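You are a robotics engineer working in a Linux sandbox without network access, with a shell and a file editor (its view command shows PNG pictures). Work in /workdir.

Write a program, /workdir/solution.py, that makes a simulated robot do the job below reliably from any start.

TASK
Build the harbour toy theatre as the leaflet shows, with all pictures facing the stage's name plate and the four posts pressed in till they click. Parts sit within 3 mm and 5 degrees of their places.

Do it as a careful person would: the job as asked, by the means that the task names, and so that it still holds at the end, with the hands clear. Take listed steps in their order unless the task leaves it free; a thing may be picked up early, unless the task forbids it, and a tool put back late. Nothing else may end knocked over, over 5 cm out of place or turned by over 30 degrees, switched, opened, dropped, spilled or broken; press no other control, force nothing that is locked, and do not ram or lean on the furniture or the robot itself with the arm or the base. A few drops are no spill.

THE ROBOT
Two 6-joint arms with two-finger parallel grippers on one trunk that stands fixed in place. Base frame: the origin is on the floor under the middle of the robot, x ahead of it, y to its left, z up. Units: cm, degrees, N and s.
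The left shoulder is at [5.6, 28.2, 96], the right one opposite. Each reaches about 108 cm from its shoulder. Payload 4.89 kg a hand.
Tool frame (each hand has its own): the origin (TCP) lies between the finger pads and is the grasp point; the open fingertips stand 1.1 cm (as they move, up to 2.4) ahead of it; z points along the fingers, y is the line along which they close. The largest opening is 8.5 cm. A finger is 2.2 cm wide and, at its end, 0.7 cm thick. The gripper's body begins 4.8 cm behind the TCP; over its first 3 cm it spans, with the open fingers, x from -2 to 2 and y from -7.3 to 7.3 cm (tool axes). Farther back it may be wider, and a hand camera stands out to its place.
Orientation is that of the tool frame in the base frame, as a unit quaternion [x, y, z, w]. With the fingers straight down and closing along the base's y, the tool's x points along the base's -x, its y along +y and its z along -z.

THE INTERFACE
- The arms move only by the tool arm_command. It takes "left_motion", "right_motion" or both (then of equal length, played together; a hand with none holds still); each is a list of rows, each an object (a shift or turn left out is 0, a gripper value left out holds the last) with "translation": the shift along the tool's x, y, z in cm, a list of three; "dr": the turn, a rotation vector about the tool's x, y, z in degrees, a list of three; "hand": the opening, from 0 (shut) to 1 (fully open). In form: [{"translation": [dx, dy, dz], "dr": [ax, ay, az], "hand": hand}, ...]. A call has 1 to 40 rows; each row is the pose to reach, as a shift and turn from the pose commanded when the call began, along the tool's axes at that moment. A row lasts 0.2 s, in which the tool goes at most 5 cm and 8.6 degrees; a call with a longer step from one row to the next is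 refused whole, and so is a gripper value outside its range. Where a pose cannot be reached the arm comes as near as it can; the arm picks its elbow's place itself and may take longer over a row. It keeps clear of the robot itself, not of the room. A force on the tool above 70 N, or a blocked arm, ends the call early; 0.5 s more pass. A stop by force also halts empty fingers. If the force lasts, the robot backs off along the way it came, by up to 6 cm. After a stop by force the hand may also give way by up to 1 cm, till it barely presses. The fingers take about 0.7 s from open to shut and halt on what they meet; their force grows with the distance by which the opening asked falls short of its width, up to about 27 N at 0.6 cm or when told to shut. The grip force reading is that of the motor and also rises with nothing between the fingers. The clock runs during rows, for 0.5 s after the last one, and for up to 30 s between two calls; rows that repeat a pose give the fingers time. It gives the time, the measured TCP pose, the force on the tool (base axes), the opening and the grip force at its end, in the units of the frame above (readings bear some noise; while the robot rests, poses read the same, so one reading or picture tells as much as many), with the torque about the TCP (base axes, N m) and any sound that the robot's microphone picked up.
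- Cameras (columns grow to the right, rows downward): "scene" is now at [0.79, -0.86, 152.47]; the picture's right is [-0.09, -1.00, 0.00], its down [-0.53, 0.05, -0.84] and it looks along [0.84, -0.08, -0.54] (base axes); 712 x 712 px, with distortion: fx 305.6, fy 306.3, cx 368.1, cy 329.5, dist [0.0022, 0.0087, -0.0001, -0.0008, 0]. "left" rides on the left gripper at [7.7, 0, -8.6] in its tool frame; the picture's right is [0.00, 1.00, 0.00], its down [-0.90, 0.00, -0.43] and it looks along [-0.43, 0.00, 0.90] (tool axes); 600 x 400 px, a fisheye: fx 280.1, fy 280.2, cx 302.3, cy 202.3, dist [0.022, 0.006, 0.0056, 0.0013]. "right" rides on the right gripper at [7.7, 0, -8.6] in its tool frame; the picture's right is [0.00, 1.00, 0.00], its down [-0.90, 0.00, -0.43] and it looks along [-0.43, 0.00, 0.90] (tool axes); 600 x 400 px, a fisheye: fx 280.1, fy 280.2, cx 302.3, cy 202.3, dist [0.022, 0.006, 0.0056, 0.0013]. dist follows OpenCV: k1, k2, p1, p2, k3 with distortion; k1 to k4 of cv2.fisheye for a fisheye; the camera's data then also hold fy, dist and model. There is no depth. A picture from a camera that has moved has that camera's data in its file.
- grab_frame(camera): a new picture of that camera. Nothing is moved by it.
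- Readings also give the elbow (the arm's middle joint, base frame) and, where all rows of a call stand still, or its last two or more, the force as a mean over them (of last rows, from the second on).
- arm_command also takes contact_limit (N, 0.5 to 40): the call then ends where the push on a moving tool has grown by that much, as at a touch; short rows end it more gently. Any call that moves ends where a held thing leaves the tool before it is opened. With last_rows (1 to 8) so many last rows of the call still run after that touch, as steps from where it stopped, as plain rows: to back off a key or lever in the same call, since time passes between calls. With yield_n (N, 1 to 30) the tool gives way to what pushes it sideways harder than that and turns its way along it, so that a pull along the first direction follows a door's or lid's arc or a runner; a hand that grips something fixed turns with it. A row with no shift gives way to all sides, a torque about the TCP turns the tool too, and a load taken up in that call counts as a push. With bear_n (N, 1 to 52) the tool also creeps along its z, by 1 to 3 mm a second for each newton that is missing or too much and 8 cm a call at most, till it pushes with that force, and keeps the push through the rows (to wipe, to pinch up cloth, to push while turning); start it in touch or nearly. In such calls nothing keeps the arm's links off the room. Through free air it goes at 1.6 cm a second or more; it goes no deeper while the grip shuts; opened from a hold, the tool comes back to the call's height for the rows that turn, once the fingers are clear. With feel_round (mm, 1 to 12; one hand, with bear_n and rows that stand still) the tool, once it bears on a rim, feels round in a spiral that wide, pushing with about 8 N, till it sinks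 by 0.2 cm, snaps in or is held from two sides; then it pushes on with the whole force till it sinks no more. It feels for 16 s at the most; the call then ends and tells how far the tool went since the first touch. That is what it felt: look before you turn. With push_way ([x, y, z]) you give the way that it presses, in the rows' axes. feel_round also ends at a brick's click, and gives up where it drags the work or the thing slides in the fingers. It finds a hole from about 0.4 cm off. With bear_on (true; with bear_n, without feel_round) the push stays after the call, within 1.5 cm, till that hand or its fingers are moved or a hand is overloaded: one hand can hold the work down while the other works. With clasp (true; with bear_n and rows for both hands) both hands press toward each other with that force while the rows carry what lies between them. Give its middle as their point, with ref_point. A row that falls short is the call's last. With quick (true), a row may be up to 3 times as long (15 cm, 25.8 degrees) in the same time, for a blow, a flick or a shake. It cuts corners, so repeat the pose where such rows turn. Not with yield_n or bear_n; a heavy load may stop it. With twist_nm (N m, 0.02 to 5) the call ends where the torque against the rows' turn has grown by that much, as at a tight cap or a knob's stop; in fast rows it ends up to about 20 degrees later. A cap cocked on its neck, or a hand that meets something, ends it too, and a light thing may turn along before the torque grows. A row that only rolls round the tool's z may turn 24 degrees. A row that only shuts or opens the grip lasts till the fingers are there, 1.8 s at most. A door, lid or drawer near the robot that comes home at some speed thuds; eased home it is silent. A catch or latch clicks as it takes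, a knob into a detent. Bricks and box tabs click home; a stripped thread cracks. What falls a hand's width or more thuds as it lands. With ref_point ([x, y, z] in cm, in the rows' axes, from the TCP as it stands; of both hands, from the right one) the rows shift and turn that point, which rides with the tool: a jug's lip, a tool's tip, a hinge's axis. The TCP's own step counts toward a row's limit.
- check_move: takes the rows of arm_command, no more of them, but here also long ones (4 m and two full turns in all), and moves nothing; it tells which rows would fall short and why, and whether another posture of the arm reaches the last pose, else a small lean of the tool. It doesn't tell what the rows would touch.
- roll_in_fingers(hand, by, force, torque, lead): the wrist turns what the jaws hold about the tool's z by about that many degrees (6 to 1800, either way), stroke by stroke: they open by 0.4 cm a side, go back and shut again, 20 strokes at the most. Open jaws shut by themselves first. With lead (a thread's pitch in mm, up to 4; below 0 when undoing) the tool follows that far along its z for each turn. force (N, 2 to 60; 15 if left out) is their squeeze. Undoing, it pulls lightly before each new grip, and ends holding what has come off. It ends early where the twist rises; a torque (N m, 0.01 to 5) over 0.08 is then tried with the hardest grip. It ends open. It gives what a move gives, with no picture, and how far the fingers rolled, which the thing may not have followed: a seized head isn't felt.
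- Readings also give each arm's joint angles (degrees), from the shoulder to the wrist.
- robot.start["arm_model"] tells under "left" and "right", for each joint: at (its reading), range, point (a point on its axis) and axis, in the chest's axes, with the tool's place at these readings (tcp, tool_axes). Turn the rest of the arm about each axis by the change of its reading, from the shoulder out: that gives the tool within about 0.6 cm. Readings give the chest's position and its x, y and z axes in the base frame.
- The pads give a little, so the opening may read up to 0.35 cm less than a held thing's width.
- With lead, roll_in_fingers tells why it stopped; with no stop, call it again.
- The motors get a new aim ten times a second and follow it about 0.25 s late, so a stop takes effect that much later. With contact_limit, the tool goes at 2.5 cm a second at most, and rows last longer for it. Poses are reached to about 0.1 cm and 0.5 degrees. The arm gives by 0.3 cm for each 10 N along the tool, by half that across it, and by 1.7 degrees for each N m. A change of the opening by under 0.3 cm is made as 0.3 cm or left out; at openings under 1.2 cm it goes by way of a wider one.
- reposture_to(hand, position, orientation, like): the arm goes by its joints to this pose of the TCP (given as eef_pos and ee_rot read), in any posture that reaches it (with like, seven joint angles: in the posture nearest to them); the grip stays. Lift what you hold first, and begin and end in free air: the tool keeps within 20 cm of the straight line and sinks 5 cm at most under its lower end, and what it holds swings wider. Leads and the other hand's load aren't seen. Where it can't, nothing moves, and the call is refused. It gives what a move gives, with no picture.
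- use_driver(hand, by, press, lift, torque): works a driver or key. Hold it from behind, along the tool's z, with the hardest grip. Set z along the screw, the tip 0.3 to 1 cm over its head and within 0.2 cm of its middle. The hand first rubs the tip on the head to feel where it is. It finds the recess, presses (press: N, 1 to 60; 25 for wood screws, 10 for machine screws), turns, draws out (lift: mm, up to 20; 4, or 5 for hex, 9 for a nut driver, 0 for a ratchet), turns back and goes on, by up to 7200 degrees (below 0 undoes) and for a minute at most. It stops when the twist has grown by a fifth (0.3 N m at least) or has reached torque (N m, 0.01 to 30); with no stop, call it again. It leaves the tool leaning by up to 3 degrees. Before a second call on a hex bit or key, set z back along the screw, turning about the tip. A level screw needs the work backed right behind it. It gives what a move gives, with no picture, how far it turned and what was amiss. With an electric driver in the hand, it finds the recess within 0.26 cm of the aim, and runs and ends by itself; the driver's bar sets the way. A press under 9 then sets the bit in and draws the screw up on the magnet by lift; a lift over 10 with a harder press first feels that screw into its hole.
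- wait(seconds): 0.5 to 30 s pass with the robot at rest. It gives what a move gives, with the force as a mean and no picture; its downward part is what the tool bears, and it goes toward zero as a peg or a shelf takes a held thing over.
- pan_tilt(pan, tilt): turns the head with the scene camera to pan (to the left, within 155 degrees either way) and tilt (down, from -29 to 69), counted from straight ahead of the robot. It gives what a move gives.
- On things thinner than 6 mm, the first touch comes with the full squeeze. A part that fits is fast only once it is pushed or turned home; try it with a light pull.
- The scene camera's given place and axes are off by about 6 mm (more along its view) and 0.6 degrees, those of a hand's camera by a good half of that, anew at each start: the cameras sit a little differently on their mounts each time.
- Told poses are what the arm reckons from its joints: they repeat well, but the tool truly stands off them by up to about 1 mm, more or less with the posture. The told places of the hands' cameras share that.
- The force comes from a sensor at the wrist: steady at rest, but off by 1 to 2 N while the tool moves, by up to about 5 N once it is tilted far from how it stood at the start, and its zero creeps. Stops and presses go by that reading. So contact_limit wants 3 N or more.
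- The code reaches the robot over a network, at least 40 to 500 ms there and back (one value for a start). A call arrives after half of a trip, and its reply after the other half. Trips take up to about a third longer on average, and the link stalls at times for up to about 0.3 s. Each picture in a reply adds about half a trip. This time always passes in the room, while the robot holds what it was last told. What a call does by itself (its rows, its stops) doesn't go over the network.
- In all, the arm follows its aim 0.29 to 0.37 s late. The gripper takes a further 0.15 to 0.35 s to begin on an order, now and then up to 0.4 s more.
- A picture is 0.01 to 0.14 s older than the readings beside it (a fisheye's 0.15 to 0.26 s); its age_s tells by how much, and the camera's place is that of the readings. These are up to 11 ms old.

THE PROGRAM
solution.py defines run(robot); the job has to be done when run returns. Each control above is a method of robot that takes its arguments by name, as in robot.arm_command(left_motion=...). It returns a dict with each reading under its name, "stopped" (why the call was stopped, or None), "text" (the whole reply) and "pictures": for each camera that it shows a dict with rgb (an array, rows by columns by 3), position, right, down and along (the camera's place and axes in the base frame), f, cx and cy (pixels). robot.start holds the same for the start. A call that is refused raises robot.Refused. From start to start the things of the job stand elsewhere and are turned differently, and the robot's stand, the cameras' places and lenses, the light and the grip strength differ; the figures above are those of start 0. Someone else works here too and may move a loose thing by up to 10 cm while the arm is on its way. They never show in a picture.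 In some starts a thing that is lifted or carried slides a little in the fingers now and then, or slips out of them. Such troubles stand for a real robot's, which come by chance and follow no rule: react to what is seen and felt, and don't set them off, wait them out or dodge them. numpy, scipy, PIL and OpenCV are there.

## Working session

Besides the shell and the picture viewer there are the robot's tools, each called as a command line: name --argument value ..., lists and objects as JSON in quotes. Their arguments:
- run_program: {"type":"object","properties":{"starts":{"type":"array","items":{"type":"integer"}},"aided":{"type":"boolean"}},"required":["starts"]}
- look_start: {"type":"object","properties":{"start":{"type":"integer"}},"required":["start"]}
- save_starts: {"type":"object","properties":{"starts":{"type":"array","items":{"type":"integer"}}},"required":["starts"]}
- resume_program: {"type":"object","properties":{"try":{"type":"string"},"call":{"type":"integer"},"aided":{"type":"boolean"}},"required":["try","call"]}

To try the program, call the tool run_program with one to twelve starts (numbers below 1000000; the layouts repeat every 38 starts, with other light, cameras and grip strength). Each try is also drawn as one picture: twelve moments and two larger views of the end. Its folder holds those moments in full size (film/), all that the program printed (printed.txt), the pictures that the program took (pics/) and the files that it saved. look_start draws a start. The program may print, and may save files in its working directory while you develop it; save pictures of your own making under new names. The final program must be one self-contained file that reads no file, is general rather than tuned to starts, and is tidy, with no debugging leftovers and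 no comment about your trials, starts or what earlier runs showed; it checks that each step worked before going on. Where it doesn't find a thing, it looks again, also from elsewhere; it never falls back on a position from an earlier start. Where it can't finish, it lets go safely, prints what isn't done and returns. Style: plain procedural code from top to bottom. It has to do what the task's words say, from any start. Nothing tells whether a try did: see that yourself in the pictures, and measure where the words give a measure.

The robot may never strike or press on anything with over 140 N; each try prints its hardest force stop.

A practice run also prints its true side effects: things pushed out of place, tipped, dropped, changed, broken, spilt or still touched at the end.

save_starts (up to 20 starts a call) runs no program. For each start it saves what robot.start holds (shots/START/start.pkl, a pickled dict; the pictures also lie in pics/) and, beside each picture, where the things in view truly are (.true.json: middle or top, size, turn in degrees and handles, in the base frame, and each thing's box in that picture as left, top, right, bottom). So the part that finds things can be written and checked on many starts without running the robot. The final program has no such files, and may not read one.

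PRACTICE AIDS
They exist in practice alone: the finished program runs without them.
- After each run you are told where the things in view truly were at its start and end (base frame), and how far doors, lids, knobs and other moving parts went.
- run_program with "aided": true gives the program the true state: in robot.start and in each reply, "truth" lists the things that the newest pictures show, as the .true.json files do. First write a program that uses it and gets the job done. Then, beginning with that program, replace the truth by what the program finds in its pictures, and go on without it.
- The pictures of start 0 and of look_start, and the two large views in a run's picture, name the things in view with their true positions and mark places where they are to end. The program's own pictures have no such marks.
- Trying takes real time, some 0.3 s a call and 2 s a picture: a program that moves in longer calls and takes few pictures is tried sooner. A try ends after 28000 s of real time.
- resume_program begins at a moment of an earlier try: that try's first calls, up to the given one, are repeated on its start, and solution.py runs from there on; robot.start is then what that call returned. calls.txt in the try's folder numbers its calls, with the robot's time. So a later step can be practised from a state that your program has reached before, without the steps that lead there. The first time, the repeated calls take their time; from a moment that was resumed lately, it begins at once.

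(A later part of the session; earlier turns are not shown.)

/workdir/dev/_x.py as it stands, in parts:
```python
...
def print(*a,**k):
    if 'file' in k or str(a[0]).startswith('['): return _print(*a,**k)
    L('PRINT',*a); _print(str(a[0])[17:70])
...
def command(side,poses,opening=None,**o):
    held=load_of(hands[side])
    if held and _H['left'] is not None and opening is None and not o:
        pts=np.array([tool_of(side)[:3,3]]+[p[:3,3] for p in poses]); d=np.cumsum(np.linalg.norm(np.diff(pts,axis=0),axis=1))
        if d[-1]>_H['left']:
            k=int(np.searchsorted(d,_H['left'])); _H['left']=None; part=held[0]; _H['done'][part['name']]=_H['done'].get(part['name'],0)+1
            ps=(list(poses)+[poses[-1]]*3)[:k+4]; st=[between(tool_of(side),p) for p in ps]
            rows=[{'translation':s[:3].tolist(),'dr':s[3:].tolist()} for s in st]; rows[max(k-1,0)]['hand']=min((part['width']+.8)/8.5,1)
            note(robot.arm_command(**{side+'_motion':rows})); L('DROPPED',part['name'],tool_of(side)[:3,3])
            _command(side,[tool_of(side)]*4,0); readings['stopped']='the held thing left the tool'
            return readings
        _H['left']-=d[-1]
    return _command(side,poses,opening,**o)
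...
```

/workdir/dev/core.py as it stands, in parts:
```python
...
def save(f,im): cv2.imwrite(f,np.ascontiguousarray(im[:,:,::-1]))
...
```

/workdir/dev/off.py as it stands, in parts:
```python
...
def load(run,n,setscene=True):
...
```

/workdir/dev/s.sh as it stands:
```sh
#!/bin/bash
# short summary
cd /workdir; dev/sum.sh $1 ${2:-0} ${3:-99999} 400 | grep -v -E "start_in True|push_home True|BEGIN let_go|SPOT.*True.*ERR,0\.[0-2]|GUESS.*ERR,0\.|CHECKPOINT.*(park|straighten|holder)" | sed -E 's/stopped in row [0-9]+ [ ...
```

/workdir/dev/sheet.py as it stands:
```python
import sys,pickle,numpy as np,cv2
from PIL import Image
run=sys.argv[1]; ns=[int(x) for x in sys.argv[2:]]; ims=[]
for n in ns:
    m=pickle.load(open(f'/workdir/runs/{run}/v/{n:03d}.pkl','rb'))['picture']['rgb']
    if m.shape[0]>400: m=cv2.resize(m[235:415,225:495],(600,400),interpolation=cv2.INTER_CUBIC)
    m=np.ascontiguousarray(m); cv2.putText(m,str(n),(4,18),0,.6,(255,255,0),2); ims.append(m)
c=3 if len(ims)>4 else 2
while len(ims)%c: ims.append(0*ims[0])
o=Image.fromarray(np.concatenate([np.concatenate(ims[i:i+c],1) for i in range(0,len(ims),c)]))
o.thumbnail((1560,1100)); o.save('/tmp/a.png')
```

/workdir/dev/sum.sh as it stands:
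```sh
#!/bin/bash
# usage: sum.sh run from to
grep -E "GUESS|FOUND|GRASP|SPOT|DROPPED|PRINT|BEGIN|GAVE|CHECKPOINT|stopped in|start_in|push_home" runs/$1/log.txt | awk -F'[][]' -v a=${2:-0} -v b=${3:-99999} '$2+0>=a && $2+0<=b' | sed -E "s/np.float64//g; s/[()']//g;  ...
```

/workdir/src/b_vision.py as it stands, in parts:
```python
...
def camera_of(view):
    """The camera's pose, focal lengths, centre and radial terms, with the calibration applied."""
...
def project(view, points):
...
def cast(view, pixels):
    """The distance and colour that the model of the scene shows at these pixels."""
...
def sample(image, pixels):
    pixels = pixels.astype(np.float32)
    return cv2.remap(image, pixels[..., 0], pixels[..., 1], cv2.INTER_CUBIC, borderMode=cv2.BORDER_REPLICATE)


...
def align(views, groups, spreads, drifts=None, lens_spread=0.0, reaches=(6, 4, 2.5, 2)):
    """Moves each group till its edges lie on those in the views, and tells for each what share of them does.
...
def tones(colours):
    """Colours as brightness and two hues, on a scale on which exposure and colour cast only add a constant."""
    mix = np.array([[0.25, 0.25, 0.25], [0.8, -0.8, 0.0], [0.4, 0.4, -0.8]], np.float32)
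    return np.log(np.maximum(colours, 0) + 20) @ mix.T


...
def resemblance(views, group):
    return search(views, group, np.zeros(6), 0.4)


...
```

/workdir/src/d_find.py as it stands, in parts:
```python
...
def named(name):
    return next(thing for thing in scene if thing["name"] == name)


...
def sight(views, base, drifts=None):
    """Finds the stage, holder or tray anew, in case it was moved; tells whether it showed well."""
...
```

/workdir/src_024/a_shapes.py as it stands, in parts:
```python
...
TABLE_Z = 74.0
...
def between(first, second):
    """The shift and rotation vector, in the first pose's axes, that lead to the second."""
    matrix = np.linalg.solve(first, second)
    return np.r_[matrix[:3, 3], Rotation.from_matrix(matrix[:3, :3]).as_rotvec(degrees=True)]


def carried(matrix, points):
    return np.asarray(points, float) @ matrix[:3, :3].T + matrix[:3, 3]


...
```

```bash
cd /workdir && grep CHECKPOINT runs/028_start78/log.txt | cut -c1-34 | tr '\n' ' '; echo; cat > dev/t22.py <<'E'
exec(open('/workdir/dev/off.py').read())
run=sys.argv[1]; a,b=int(sys.argv[2]),int(sys.argv[3])
for n in sorted(int(x[:3]) for x in os.listdir(f'/workdir/runs/{run}/v')):
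    if not a<=n<=b: continue
    v=load(run,n)
    if v['name']=='scene': continue
    st=named('stage'); o=''
    if np.linalg.norm(camera_of(v)[0][:3,3]-st['pose'][:3,3])>48 or not sight([v],st): continue
    for name in ('sailing boat','lighthouse hill','night sky'):
        f=named(name); p=f['pose']
        s=align([v],[[f]],[(0.1,0.03,0.02,2.5,0.1,0.1)],reaches=(8,6,4,2.5,2))[0]
        o+=f" {name[:5]} {between(p,f['pose'])[3]:5.1f} ({s:.2f})"
    print(n,v['name'][0],o)
E
python3 dev/t22.py 028_start78 285 560 | awk 'NR%2'; dev/s.sh 028_start92 470 560
```

```text
[ 74] CHECKPOINT 0_install time 19 [107] CHECKPOINT 1_install time 28 [142] CHECKPOINT 2_install time 37 [176] CHECKPOINT 3_install time 47 [210] CHECKPOINT 4_pull_holder tim [221] CHECKPOINT 5_install time 59 [254] CHECKPOINT 6_install time 67 [288] CHECKPOINT 7_return_holder t [299] CHECKPOINT 8_park time 795.5 [300] CHECKPOINT 9_install time 80 [327] CHECKPOINT 10_install time 8 [356] CHECKPOINT 11_install time 9 [385] CHECKPOINT 12_install time 1 [412] CHECKPOINT 13_park time 1125 [413] CHECKPOINT 14_straighten tim [418] CHECKPOINT 15_straighten tim [424] CHECKPOINT 16_straighten tim [430] CHECKPOINT 17_park time 1171 [432] CHECKPOINT 18_install time 1 [459] CHECKPOINT 19_install time 1 [498] CHECKPOINT 20_install time 1 [527] CHECKPOINT 21_install time 1 [556] CHECKPOINT 22_g time 1531.7  
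285 r  saili  -1.0 (0.56) light  -0.3 (0.64) night   1.2 (0.70)
299 l  saili  -2.4 (0.19) light   4.0 (0.34) night   0.0 (0.00)
305 r  saili   0.0 (0.00) light  -0.0 (0.00) night  -0.0 (0.00)
316 r  saili   0.4 (0.45) light   0.4 (0.27) night  -1.0 (0.24)
319 r  saili   0.5 (0.48) light   1.8 (0.14) night   0.1 (0.15)
330 r  saili  -0.8 (0.40) light  -0.9 (0.57) night  -4.1 (0.91)
344 l  saili   0.0 (0.15) light   0.0 (0.17) night  -2.9 (0.59)
347 l  saili   0.0 (0.00) light   0.1 (0.23) night  -2.9 (0.56)
373 l  saili   0.2 (0.17) light  -0.0 (0.00) night  -3.0 (0.86)
376 l  saili   0.3 (0.24) light  -0.0 (0.00) night  -2.9 (0.85)
401 r  saili  -0.6 (0.16) light  -0.6 (0.56) night  -3.5 (0.86)
404 r  saili  -0.2 (0.13) light  -0.6 (0.68) night  -4.3 (0.73)
434 r  saili  -1.0 (0.41) light  -1.0 (0.52) night   2.4 (0.90)
448 l  saili  -0.2 (0.48) light   0.9 (0.16) night   3.7 (0.74)
451 l  saili  -0.2 (0.53) light   0.9 (0.17) night   3.7 (0.74)
457 l  saili  -0.3 (0.47) light   2.4 (0.15) night   3.7 (0.72)
476 r  saili   0.4 (0.46) light   0.2 (0.25) night   0.8 (0.26)
485 r  saili   0.2 (0.50) light   0.7 (0.28) night   1.8 (0.13)
495 r  saili   0.5 (0.53) light   0.3 (0.21) night   0.8 (0.31)
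515 r  saili  -0.6 (0.01) light  -0.8 (0.36) night   2.7 (0.84)
518 r  saili  -0.6 (0.28) light  -0.6 (0.40) night   2.8 (0.87)
524 r  saili  -0.5 (0.35) light  -0.5 (0.39) night   2.7 (0.86)
530 r  saili  -1.0 (0.36) light  -1.0 (0.49) night   2.4 (0.89)
544 l  saili  -0.1 (0.06) light   0.0 (0.00) night   3.2 (0.69)
547 l  saili  -0.2 (0.03) light   0.0 (0.00) night   3.2 (0.67)
554 l  saili   0.0 (0.00) light  -0.0 (0.00) night   3.6 (0.65)
[472] CHECKPOINT 19_install 
[477] SPOT,rail 2,True,[86.36,-34.58,75.03],[-91.76,-0.,-0.01],None
[477] GRASP,rail 2,right,[-0.,0.,2.4,180.,0.,180. ],2.0,3.4,tool,[86.36,-34.58,76.98,88.24,0.,-179.99]
[479] SPOT,rail 2,True,[86.63,-34.61,74.92],[-91.93,0.1,-0.06],None
[481] SPOT,rail 2,True,[86.63,-34.64,74.82],[-91.83,0.12,0.03],None
[483] r {contact_limit: 5} [86.55,-34.66,76.59] F [0.3,0.5,0.4] w 3.4 stopped in row 3 right hand: the force on the tool changed by as much as t 1190.3
[501] CHECKPOINT 20_install 
[506] SPOT,sunburst beam,True,[96.53,-33.08,76.84],[-92.75,0.01,-0.04],None
[506] GRASP,sunburst beam,right,[0.,-0.65,3.75,180.,0.,180. ],0.4,1.7999999999999998,tool,[95.88,-33.05,78.33,87.25,-0.01,-179.96]
[508] SPOT,sunburst beam,False,[96.83,-33.09,76.71],[-92.71,-0.03,0.01],None
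[508] PRINT Trouble with the sunburst beam: the sunburst beam isnt where it was seen.
[511] SPOT,sunburst beam,True,[96.65,-33.11,76.7 ],[-92.72,0.01,-0.01],None
[511] GRASP,sunburst beam,right,[0.,-0.65,3.75,180.,0.,180. ],0.4,1.7999999999999998,tool,[96.,-33.08,78.19,87.28,-0.01,-179.99]
[513] SPOT,sunburst beam,False,[96.81,-32.98,76.69],[-92.78,-0.02,0.02],None
[513] PRINT Trouble with the sunburst beam: the sunburst beam isnt where it was seen.
[516] SPOT,sunburst beam,True,[96.65,-33.13,76.71],[-92.71,-0.01,-0.01],None
[516] GRASP,sunburst beam,right,[0.,-0.65,3.75,180.,0.,180. ],0.4,1.7999999999999998,tool,[96.,-33.1,78.21,87.29,0.01,-179.99]
[518] SPOT,sunburst beam,False,[96.85,-33.,76.72],[-92.79,-0.02,-0.01],None
[518] PRINT Trouble with the sunburst beam: the sunburst beam isnt where it was seen.
[522] GUESS,sunburst beam,[0.13,0.09,0.08,0.08],[97.06,-33.2,76.12],[-92.5,-0.02,-5.55],None
[528] FOUND,sunburst beam,0.75,[0.11],[96.79,-33.14,76.45],[-92.84,-0.28,-1.09],None
[528] GRASP,sunburst beam,right,[0.,-0.65,3.75,180.,0.,180. ],0.4,1.7999999999999998,tool,[96.12,-33.11,77.94,87.16,0.,-180. ]
[530] SPOT,sunburst beam,True,[96.74,-33.18,76.33],[-92.79,-0.02,0.09],None
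[532] SPOT,sunburst beam,True,[96.77,-33.1,76.35],[-92.68,0.02,0.1 ],None
[553] CHECKPOINT 21_install 
[557] SPOT,plain beam,True,[91.49,-32.86,74.99],[-92.77,-0.02,-0.08],None
[557] GRASP,plain beam,right,[-0.,0.,2.41,180.,0.,180. ],2.0,3.4,tool,[91.5,-32.85,76.95,87.23,0.02,-179.92]
[559] SPOT,plain beam,True,[91.75,-32.89,74.94],[-92.81,-0.01,0.06],None
```

```bash
cd /workdir && grep -E "REFIT" runs/028_start92/log.txt | awk -F'[][]' '$2+0>=500 && $2+0<=533' | grep -v "^\[528" | sed -E "s/refit \('REFIT', //" | tr '\n' ' '; echo; grep -E "^\[(508|522|530)\] align.*tray" runs/028_start92/log.txt | cut -c1-150; for r in runs/028_*; do grep "REFIT" $r/log.txt | sed -E "s/.*'REFIT', '([a-z ]+)[0-9]?', ([-0-9.]+), \[([0-9, ]+)\].*/\1|\2|\3/" ; done | awk -F'|' '{n=split($3,a,","); if(n<3){k=$1" "n; c[k]++; if(!(k in m)||$2<m[k]) m[k]=$2; s[k]+=$2; if($2<0.5) l[k]++}} END{for(k in c) print k, "n",c[k],"min",m[k],"mean",s[k]/c[k],"below.5",l[k]+0}' | sort; python3 dev/sheet.py 028_start92 504 508 511 532
```

```text
[506] 'stage', 0.57, [505]) [506] 'tray', 0.73, [505]) [506] 'sunburst beam', 0.56, [505]) [508] 'tray', 0.61, [508]) [508] 'sunburst beam', 0.39, [508]) [511] 'tray', 0.72, [511]) [511] 'tray', 0.72, [511]) [511] 'sunburst beam', 0.53, [511]) [513] 'tray', 0.63, [513]) [513] 'sunburst beam', 0.4, [513]) [516] 'tray', 0.72, [516]) [516] 'tray', 0.72, [516]) [516] 'sunburst beam', 0.52, [516]) [518] 'tray', 0.61, [518]) [518] 'sunburst beam', 0.39, [518]) [522] 'stage', 0.59, [521]) [522] 'tray', 0.74, [521]) [530] 'tray', 0.6, [530]) [530] 'sunburst beam', 0.41, [530]) [532] 'tray', 0.6, [532]) [532] 'sunburst beam', 0.5, [532]) 
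[508] align ([508], [('tray', ([ 86.4 , -32.49,  74.06, -92.83,  -0.04,   0.02]))], ([0.49]))
[508] align ([508], [('tray', ([ 86.4 , -32.49,  74.06, -92.83,  -0.04,   0.02]))], ([0.48]))
[508] align ([508], [('tray', ([ 86.4 , -32.49,  74.06, -92.83,  -0.04,   0.02]))], ([0.48]))
[522] align ([521], [('tray', ([ 86.1 , -32.5 ,  74.2 , -92.8 ,  -0.01,  -0.05]))], ([0.73]))
[522] align ([521], [('tray', ([ 86.1 , -32.5 ,  74.2 , -92.8 ,  -0.01,  -0.05]))], ([0.73]))
[522] align ([521], [('tray', ([ 86.1 , -32.5 ,  74.2 , -92.8 ,  -0.01,  -0.05]))], ([0.73]))
[530] align ([530], [('tray', ([ 86.37, -32.51,  74.06, -92.84,  -0.02,   0.05]))], ([0.47]))
[530] align ([530], [('tray', ([ 86.37, -32.51,  74.06, -92.84,  -0.02,   0.05]))], ([0.47]))
[530] align ([530], [('tray', ([ 86.37, -32.51,  74.06, -92.85,  -0.02,   0.05]))], ([0.47]))
harbour houses 2 n 18 min 0.5 mean 0.642778 below.5 0
high wave 2 n 23 min 0.37 mean 0.60913 below.5 4
holder 1 n 151 min 0.42 mean 0.731987 below.5 4
lighthouse hill 2 n 18 min 0.55 mean 0.656667 below.5 0
low wave 2 n 18 min 0.57 mean 0.737778 below.5 0
night sky 2 n 19 min 0.44 mean 0.632105 below.5 5
plain beam 1 n 21 min 0.67 mean 0.784762 below.5 0
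plain beam 2 n 15 min 0.44 mean 0.698 below.5 1
post  2 n 40 min 0.58 mean 0.7145 below.5 0
rail  1 n 42 min 0.71 mean 0.84381 below.5 0
rail  2 n 34 min 0.58 mean 0.715588 below.5 0
sailing boat 2 n 18 min 0.49 mean 0.665556 below.5 2
stage 1 n 138 min 0.54 mean 0.768768 below.5 0
stage 2 n 218 min 0.46 mean 0.74289 below.5 1
sunburst beam 1 n 26 min 0.39 mean 0.569231 below.5 5
sunburst beam 2 n 15 min 0.6 mean 0.677333 below.5 0
tray 1 n 182 min 0.6 mean 0.775495 below.5 0Traceback (most recent call last):
  File "/workdir/dev/sheet.py", line 5, in <module>
    m=pickle.load(open(f'/workdir/runs/{run}/v/{n:03d}.pkl','rb'))['picture']['rgb']
                  ~~~~^^^^^^^^^^^^^^^^^^^^^^^^^^^^^^^^^^^^^^^^^^^
FileNotFoundError: [Errno 2] No such file or directory: '/workdir/runs/028_start92/v/504.pkl'
```

View /tmp/a.png

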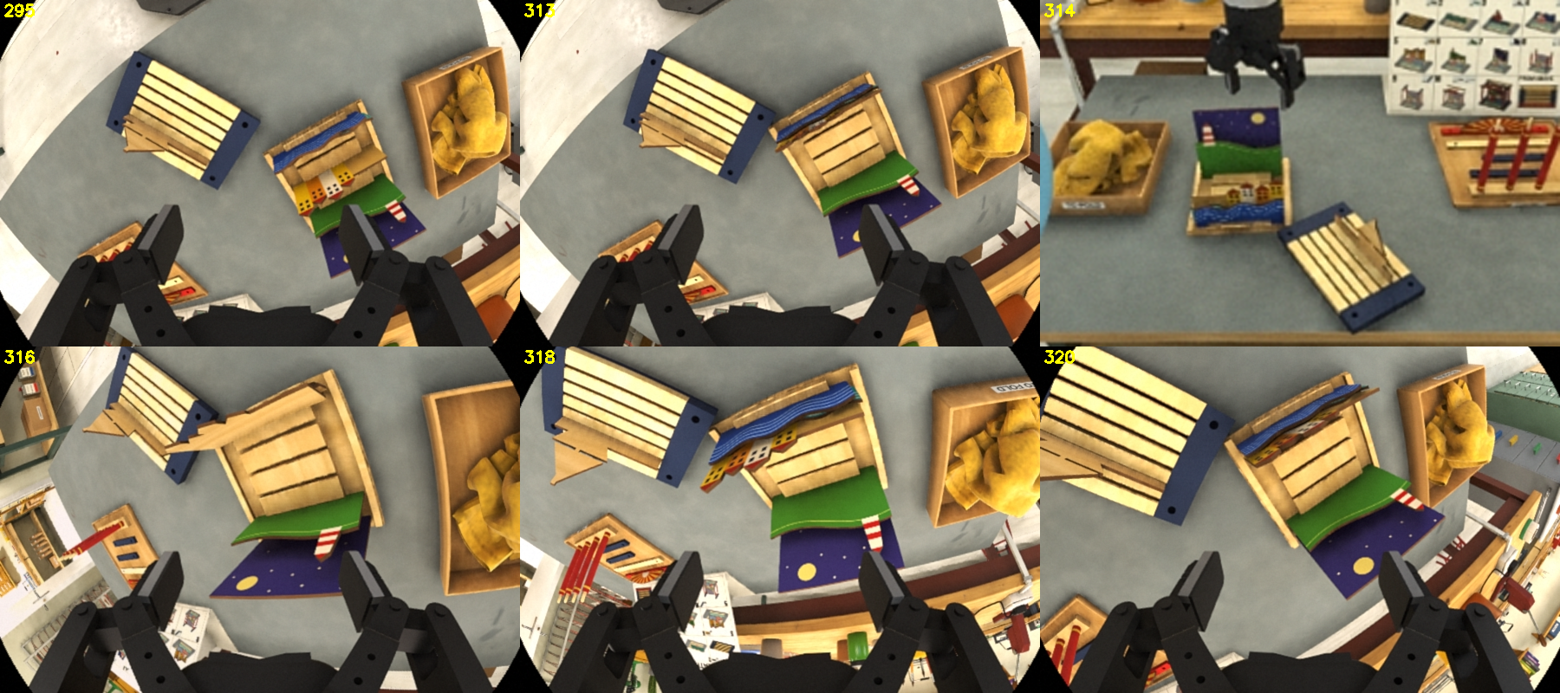

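```bash
cd /workdir && cat > dev/t23.py <<'E'
exec(open('/workdir/dev/off.py').read())
from PIL import Image
run,name=sys.argv[1:3]; rows=[]
for n in map(int,sys.argv[3:]):
    v=load(run,n); t=named(name)
    if t['on'] in (named('tray'),named('holder')): sight([v],t['on'])
    sh=align([v],[[t]],[(1,1,.05,.1,.1,3)])[0]; r=resemblance([v],[t]); 
    v2={**v,'relit':True}; print(n,sh,r,'relit',align([v2],[[t]],[np.zeros(6)])[0],resemblance([v2],[t]))
    px=project(v,carried(t['pose'],t['points'])); c=((px.min(0)+px.max(0))/2).astype(int); h=int(min(max(np.ptp(px,axis=0).max()/2+15,60),195)); c=c.clip(h,(600-h,400-h))
    g=np.indices((2*h,2*h))[::-1].reshape(2,-1).T+c-h
    mod=np.nan_to_num(cast(v,g.astype(float))[1]).reshape(2*h,2*h,3).astype(np.uint8); im=v['picture']['rgb'][c[1]-h:c[1]+h,c[0]-h:c[0]+h]
    rows.append(np.concatenate([cv2.resize(x,(380,380),interpolation=cv2.INTER_CUBIC) for x in (im,mod)],0))
Image.fromarray(np.concatenate(rows,1)).save('/tmp/a.png')
E
python3 dev/t23.py 028_start92 "sunburst beam" 505 508 511 532
```

```text
505 0.5286282346924978 0.5858635197188894 relit 0.6309082688573193 0.574936923044136
508 0.13228929985845028 0.6585843379089358 relit 0.38075659607337287 0.6585843379089358
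511 0.49971023303600315 0.5656529694882223 relit 0.6236805835283226 0.5858238934534827
532 0.24711199559390593 0.7700783939924819 relit 0.5050561115724657 0.7700783939924819
```

View /tmp/a.png

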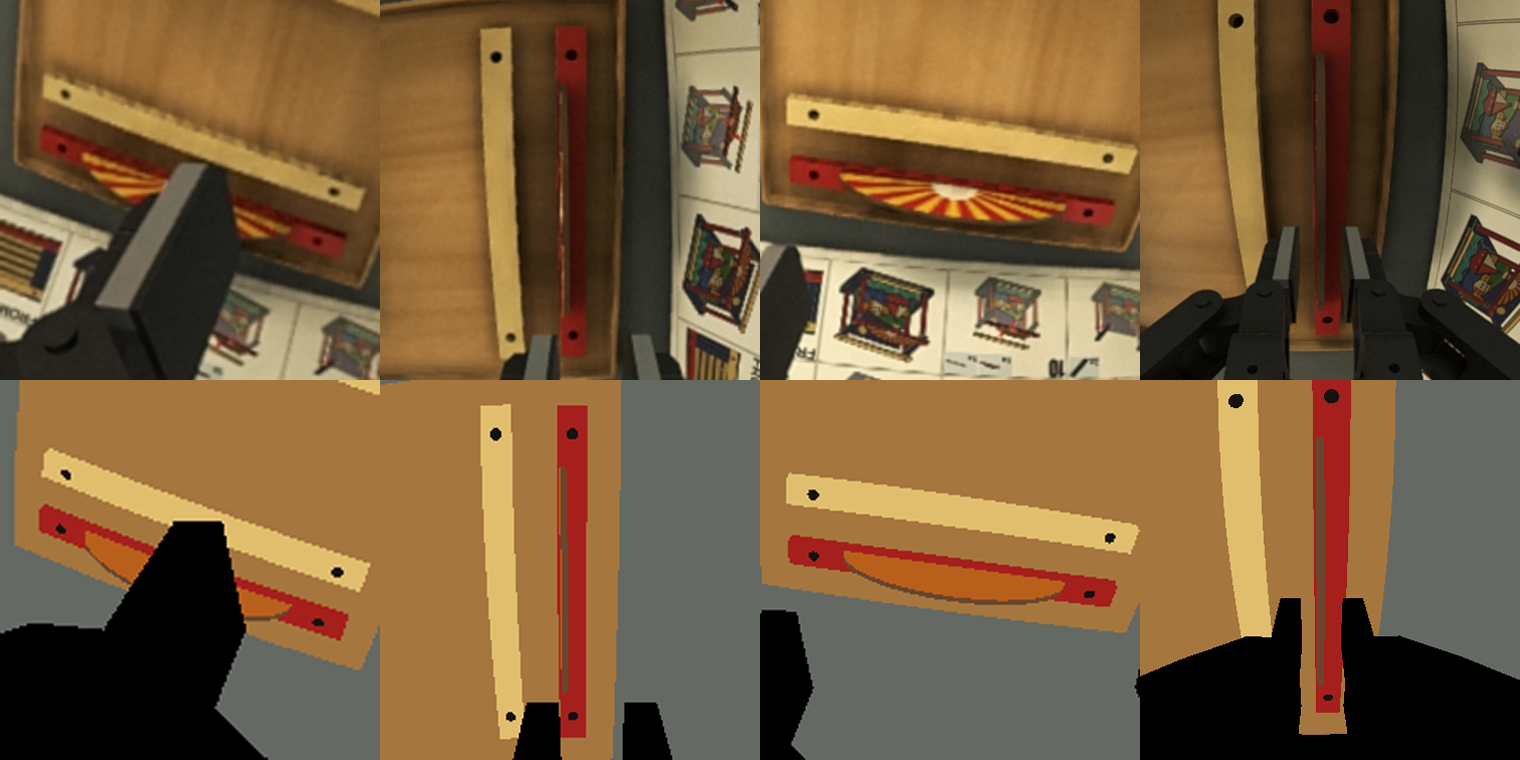

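```bash
cd /workdir && cat > dev/t24.py <<'E'
exec(open('/workdir/dev/off.py').read())
def table_edge(view, y):
    xs = np.arange(56, 30, -0.2)
    points = np.array([[(x, y + aside, TABLE_Z) for x in xs] for aside in (-4, -2, 0, 2, 4)])
    strip = tones(sample(view["image"], project(view, points)))
    strip = np.median(strip, 0)
    change = np.linalg.norm((strip[4:] - strip[:-4]) * (1, 3, 3), axis=1)
    return xs[2:-2][np.argmax(change > 0.2)], change
for run in sorted(glob.glob('/workdir/runs/02[5-8]*')):
    run=run.split('/')[-1]; ns=sorted(int(x[:3]) for x in os.listdir(f'/workdir/runs/{run}/v')); k=0
    for n in ns:
        if n>70 and pickle.load(open(f'/workdir/runs/{run}/v/{n:03d}.pkl','rb'))['name']=='scene':
            v=load(run,n); r=[table_edge(v,y) for y in (-40,-20,0,25,40)]
            print(run,n,np.array([x[0] for x in r]),r[3][1].max().round(2),r[3][1][:20].max().round(2)); break
E
python3 dev/t24.py; dev/s.sh 028_start85 245 300; python3 dev/sheet.py 028_start85 $(ls runs/028_start85/v | sed 's/.pkl//' | awk '$1>262' | head -4)
```

```text
025_start63 74 [48.  47.8 55.6 47.8 47.8] 1.02 0.07
026_start40 73 [50. 50. 50. 50. 50.] 0.82 0.03
026_start5 72 [43.8 43.6 55.6 43.4 43.4] 1.06 0.02
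027_start26 74 [44.4 44.6 53.6 45.  45. ] 1.11 0.02
027_start7 73 [51.  50.8 53.8 50.4 50.4] 0.95 0.04
028_start43 73 [46.  45.8 55.6 45.6 45.4] 1.15 0.03
028_start78 74 [50.  50.2 50.2 50.4 50.4] 1.06 0.03
028_start84 73 [44.4 44.4 53.4 44.6 44.8] 1.18 0.02
028_start85 74 [44.2 44.6 44.8 45.2 45.6] 1.14 0.03
028_start92 73 [46.2 46.  46.  45.8 45.8] 1.11 0.03
028_start93 72 [45.6 45.6 55.2 45.8 45.8] 1.26 0.02
[248] SPOT,night sky,True,[94.2,28.28,82.34],[-82.57,-0.07,-0.14],None
[250] SPOT,night sky,True,[94.42,28.37,82.37],[-82.65,0.06,-0.05],None
[252] SPOT,night sky,True,[94.41,28.4,82.35],[-82.59,0.08,-0.09],None
[266] l {contact_limit: 10} [69.95,-2.91,92.04] F [-0.7,-0.7,0.4] w 0.38 TOUCH t 663.8
[266] PRINT Trouble with the night sky: the left arm fell short of [70. -3. 90.]: TOUCHas asked; the commanded pose now lies on the rows line,as far along as the tool got.
[267] BEGIN put_down
[271] l {contact_limit: 5} [59.13,23.45,91.2] F [0.5,-0.2,0.8] w 0.38 TOUCH t 678.5
[277] GUESS,night sky,[0.47,0.47,0.45,0.45],[50.97,22.97,74.43],[-91.29,0.93,92.25],None
[283] FOUND,night sky,1.19,[0.46],[50.56,22.93,74.35],[90.1,0.28,90.47],None
[283] GRASP,night sky,None
[283] BEGIN nudge
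[286] l {contact_limit: 5} [50.83,22.94,76.79] F [-0.9,0.0,1.4] w 0.0 TOUCH t 728.6
[292] GUESS,night sky,[0.66,0.66,0.66,0.63],[58.61,23.04,74.51],[89.66,-0.8,86.78],None
[298] FOUND,night sky,1.45,[0.65],[58.49,22.93,74.33],[-90.23,-0.29,89.74],None
[298] GRASP,night sky,None
[298] BEGIN nudge
```

View /tmp/a.png

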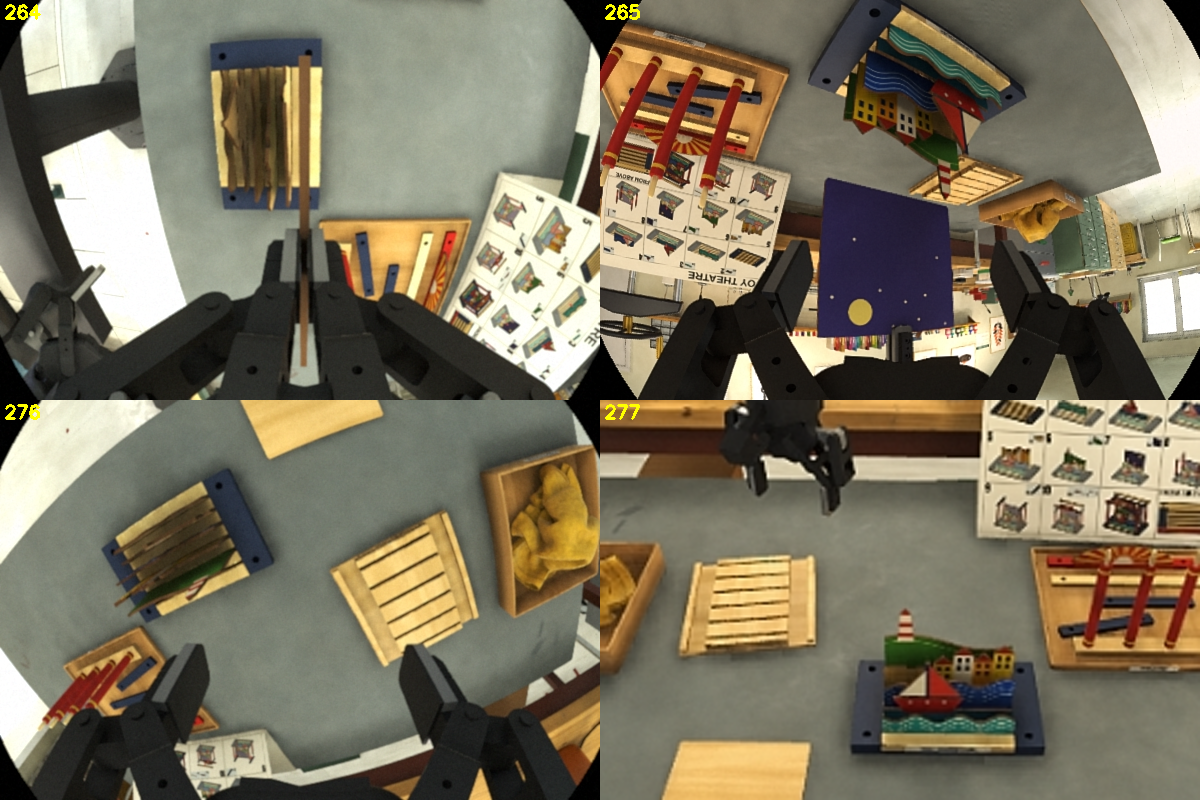

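```bash
cd /workdir && awk -F'[][]' '$2+0>=256 && $2+0<=273' runs/028_start85/log.txt | grep -v -E "align|search" | sed -E 's/ +/ /g; s/arm_command //' | cut -c1-190; grep -h MEAS runs/02[5-8]*/log.txt | sed -E "s/.*'MEAS', '([a-z0-9 ]+)'.*'inhand', \(\[(.*)\]\)\)/\1,\2/" | awk -F, '{if ($2^2+$4^2>0.16 || $6^2>9) print}' | sed -E 's/ +/ /g' | head -30
```

```text
[256] l {'contact_limit': 8} [94.45, 28.37, 88.2] F [-0.33, 0.11, -0.39] w 1.47 t 633.6
[257] l {} [94.44, 28.36, 88.21] F [-0.54, 0.06, -0.33] w 0.38 t 636.4
[258] l {} [94.44, 28.36, 90.21] F [-0.47, 0.08, -1.04] w 0.38 t 638.3
[259] l {} [94.45, 28.37, 92.98] F [-0.55, 0.05, -0.7] w 0.38 t 640.0
[260] l {} [82.57, 26.87, 93.1] F [0.01, 0.06, 0.43] w 0.38 t 642.6
[261] l {} [82.55, 26.85, 106.11] F [-0.45, -0.17, -1.03] w 0.38 t 645.1
[262] l {} [69.79, -3.41, 106.29] F [-0.12, 0.04, -0.84] w 0.38 t 648.8
[263] r {} [54.57, -14.05, 99.82] F [0.52, 0.18, 3.33] w 8.51 t 653.3
[265] refit ('REFIT', 'stage', 0.71, [264, 265])
[265] refit ('REFIT', 'night sky', 0.45, [264, 265])
[265] measure ('MEAS', 'night sky', 'off', ([ 0.73, -0.04, 18. , -0.02, -0.69, 0.01]), 'inhand', ([ 0.78, 0.02, 0.03, -0.01, -0.39, 0. ]))
[266] l {'contact_limit': 10} [69.95, -2.91, 92.04] F [-0.7, -0.7, 0.4] w 0.38 stopped in row 7 (left hand): the force on the tool changed by as much as w t 663.8
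[266] PRINT Trouble with the night sky: the left arm fell short of [70. -3. 90.]: stopped in row 7 (left hand): the force on the tool changed by as much as was asked; the commanded pose now 
[266] BEGIN let_go
[267] r {} [42.02, -56.0, 104.92] F [-0.19, -0.17, 0.48] w 8.51 t 668.3
[267] BEGIN put_down
[268] l {} [69.83, -2.86, 106.12] F [-0.43, 0.15, -1.06] w 0.38 t 670.8
[269] l {} [59.08, 23.47, 106.04] F [-0.18, -0.28, -1.14] w 0.38 t 674.4
[270] l {} [59.15, 23.45, 91.21] F [-0.48, -0.91, 9.87] w 0.38 t 677.2
[271] l {'contact_limit': 5} [59.13, 23.45, 91.2] F [0.5, -0.2, 0.8] w 0.38 stopped in row 2 (left hand): the force on the tool changed by as much as w t 678.5
[272] l {} [59.04, 23.45, 91.19] F [-0.07, -0.05, -0.25] w 2.4 t 680.6
[273] l {} [59.07, 23.42, 97.61] F [-0.22, -0.03, -0.5] w 2.4 t 682.7
[273] END put_down
lighthouse hill,-1.26, 0.07, -2.29, -0.01, 4.06, -0.01
lighthouse hill,-1.24, 0.08, -2.33, -0.01, 4.15, -0.01
lighthouse hill,-1.35, 0.02, -2.34, -0. , 4.83, -0.01
night sky,-0.12, 0.05, -0.49, -0.01, 0.48, -0.01
night sky,-0.16, 0.03, -0.46, -0.01, 0.75, -0.01
post 4, 0.04, -0.08, -0.52, 0.01, 0.19, 0. 
post 4, 0.04, -0.08, -0.59, 0.01, 0.5 , 0. 
high wave,-0.18, -0.01, 0.3 , 0. , 3.09, 0. 
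high wave,-0.2 , -0.04, 0.29, 0. , 3.03, -0.01
night sky, 0. , -0.03, -0.83, 0.01, -0.83, -0.01
harbour houses, 0.51, -0.05, -2.6 , -0. , -2.69, 0.02
harbour houses, 0.79, -0.03, -3.12, 0. , -4.86, 0. 
harbour houses, 0.77, 0.01, -3.13, -0. , -4.87, 0. 
night sky, 0.78, 0.02, 0.03, -0.01, -0.39, 0. 
high wave, 0.01, 0.03, -0.49, 0. , -5.14, 0.01
high wave, 0.31, -0.02, -0.53, 0. , -6.94, 0.04
high wave, 0.33, -0.01, -0.64, 0. , -7.1 , 0.01
lighthouse hill,-0.73, -0. , -0.17, 0. , 3.73, 0.01
lighthouse hill,-0.69, -0.04, -0.2 , 0. , 3.65, 0. 
lighthouse hill,-0.81, -0.02, -0.26, 0. , 4.36, 0. 
night sky, 0.19, -0.01, 0.37, 0.01, -0.55, -0.01
sunburst beam,-0.28, -0.01, 0.3 , 0. , -0.04, 0.01
sailing boat,-0.22, -0.05, -1.92, 0. , -0.06, 0. 
sailing boat,-0.22, -0.06, -1.97, 0.01, -0.2 , 0. 
sailing boat,-0.07, -0.05, -1.86, 0.01, -1.32, 0. 
```

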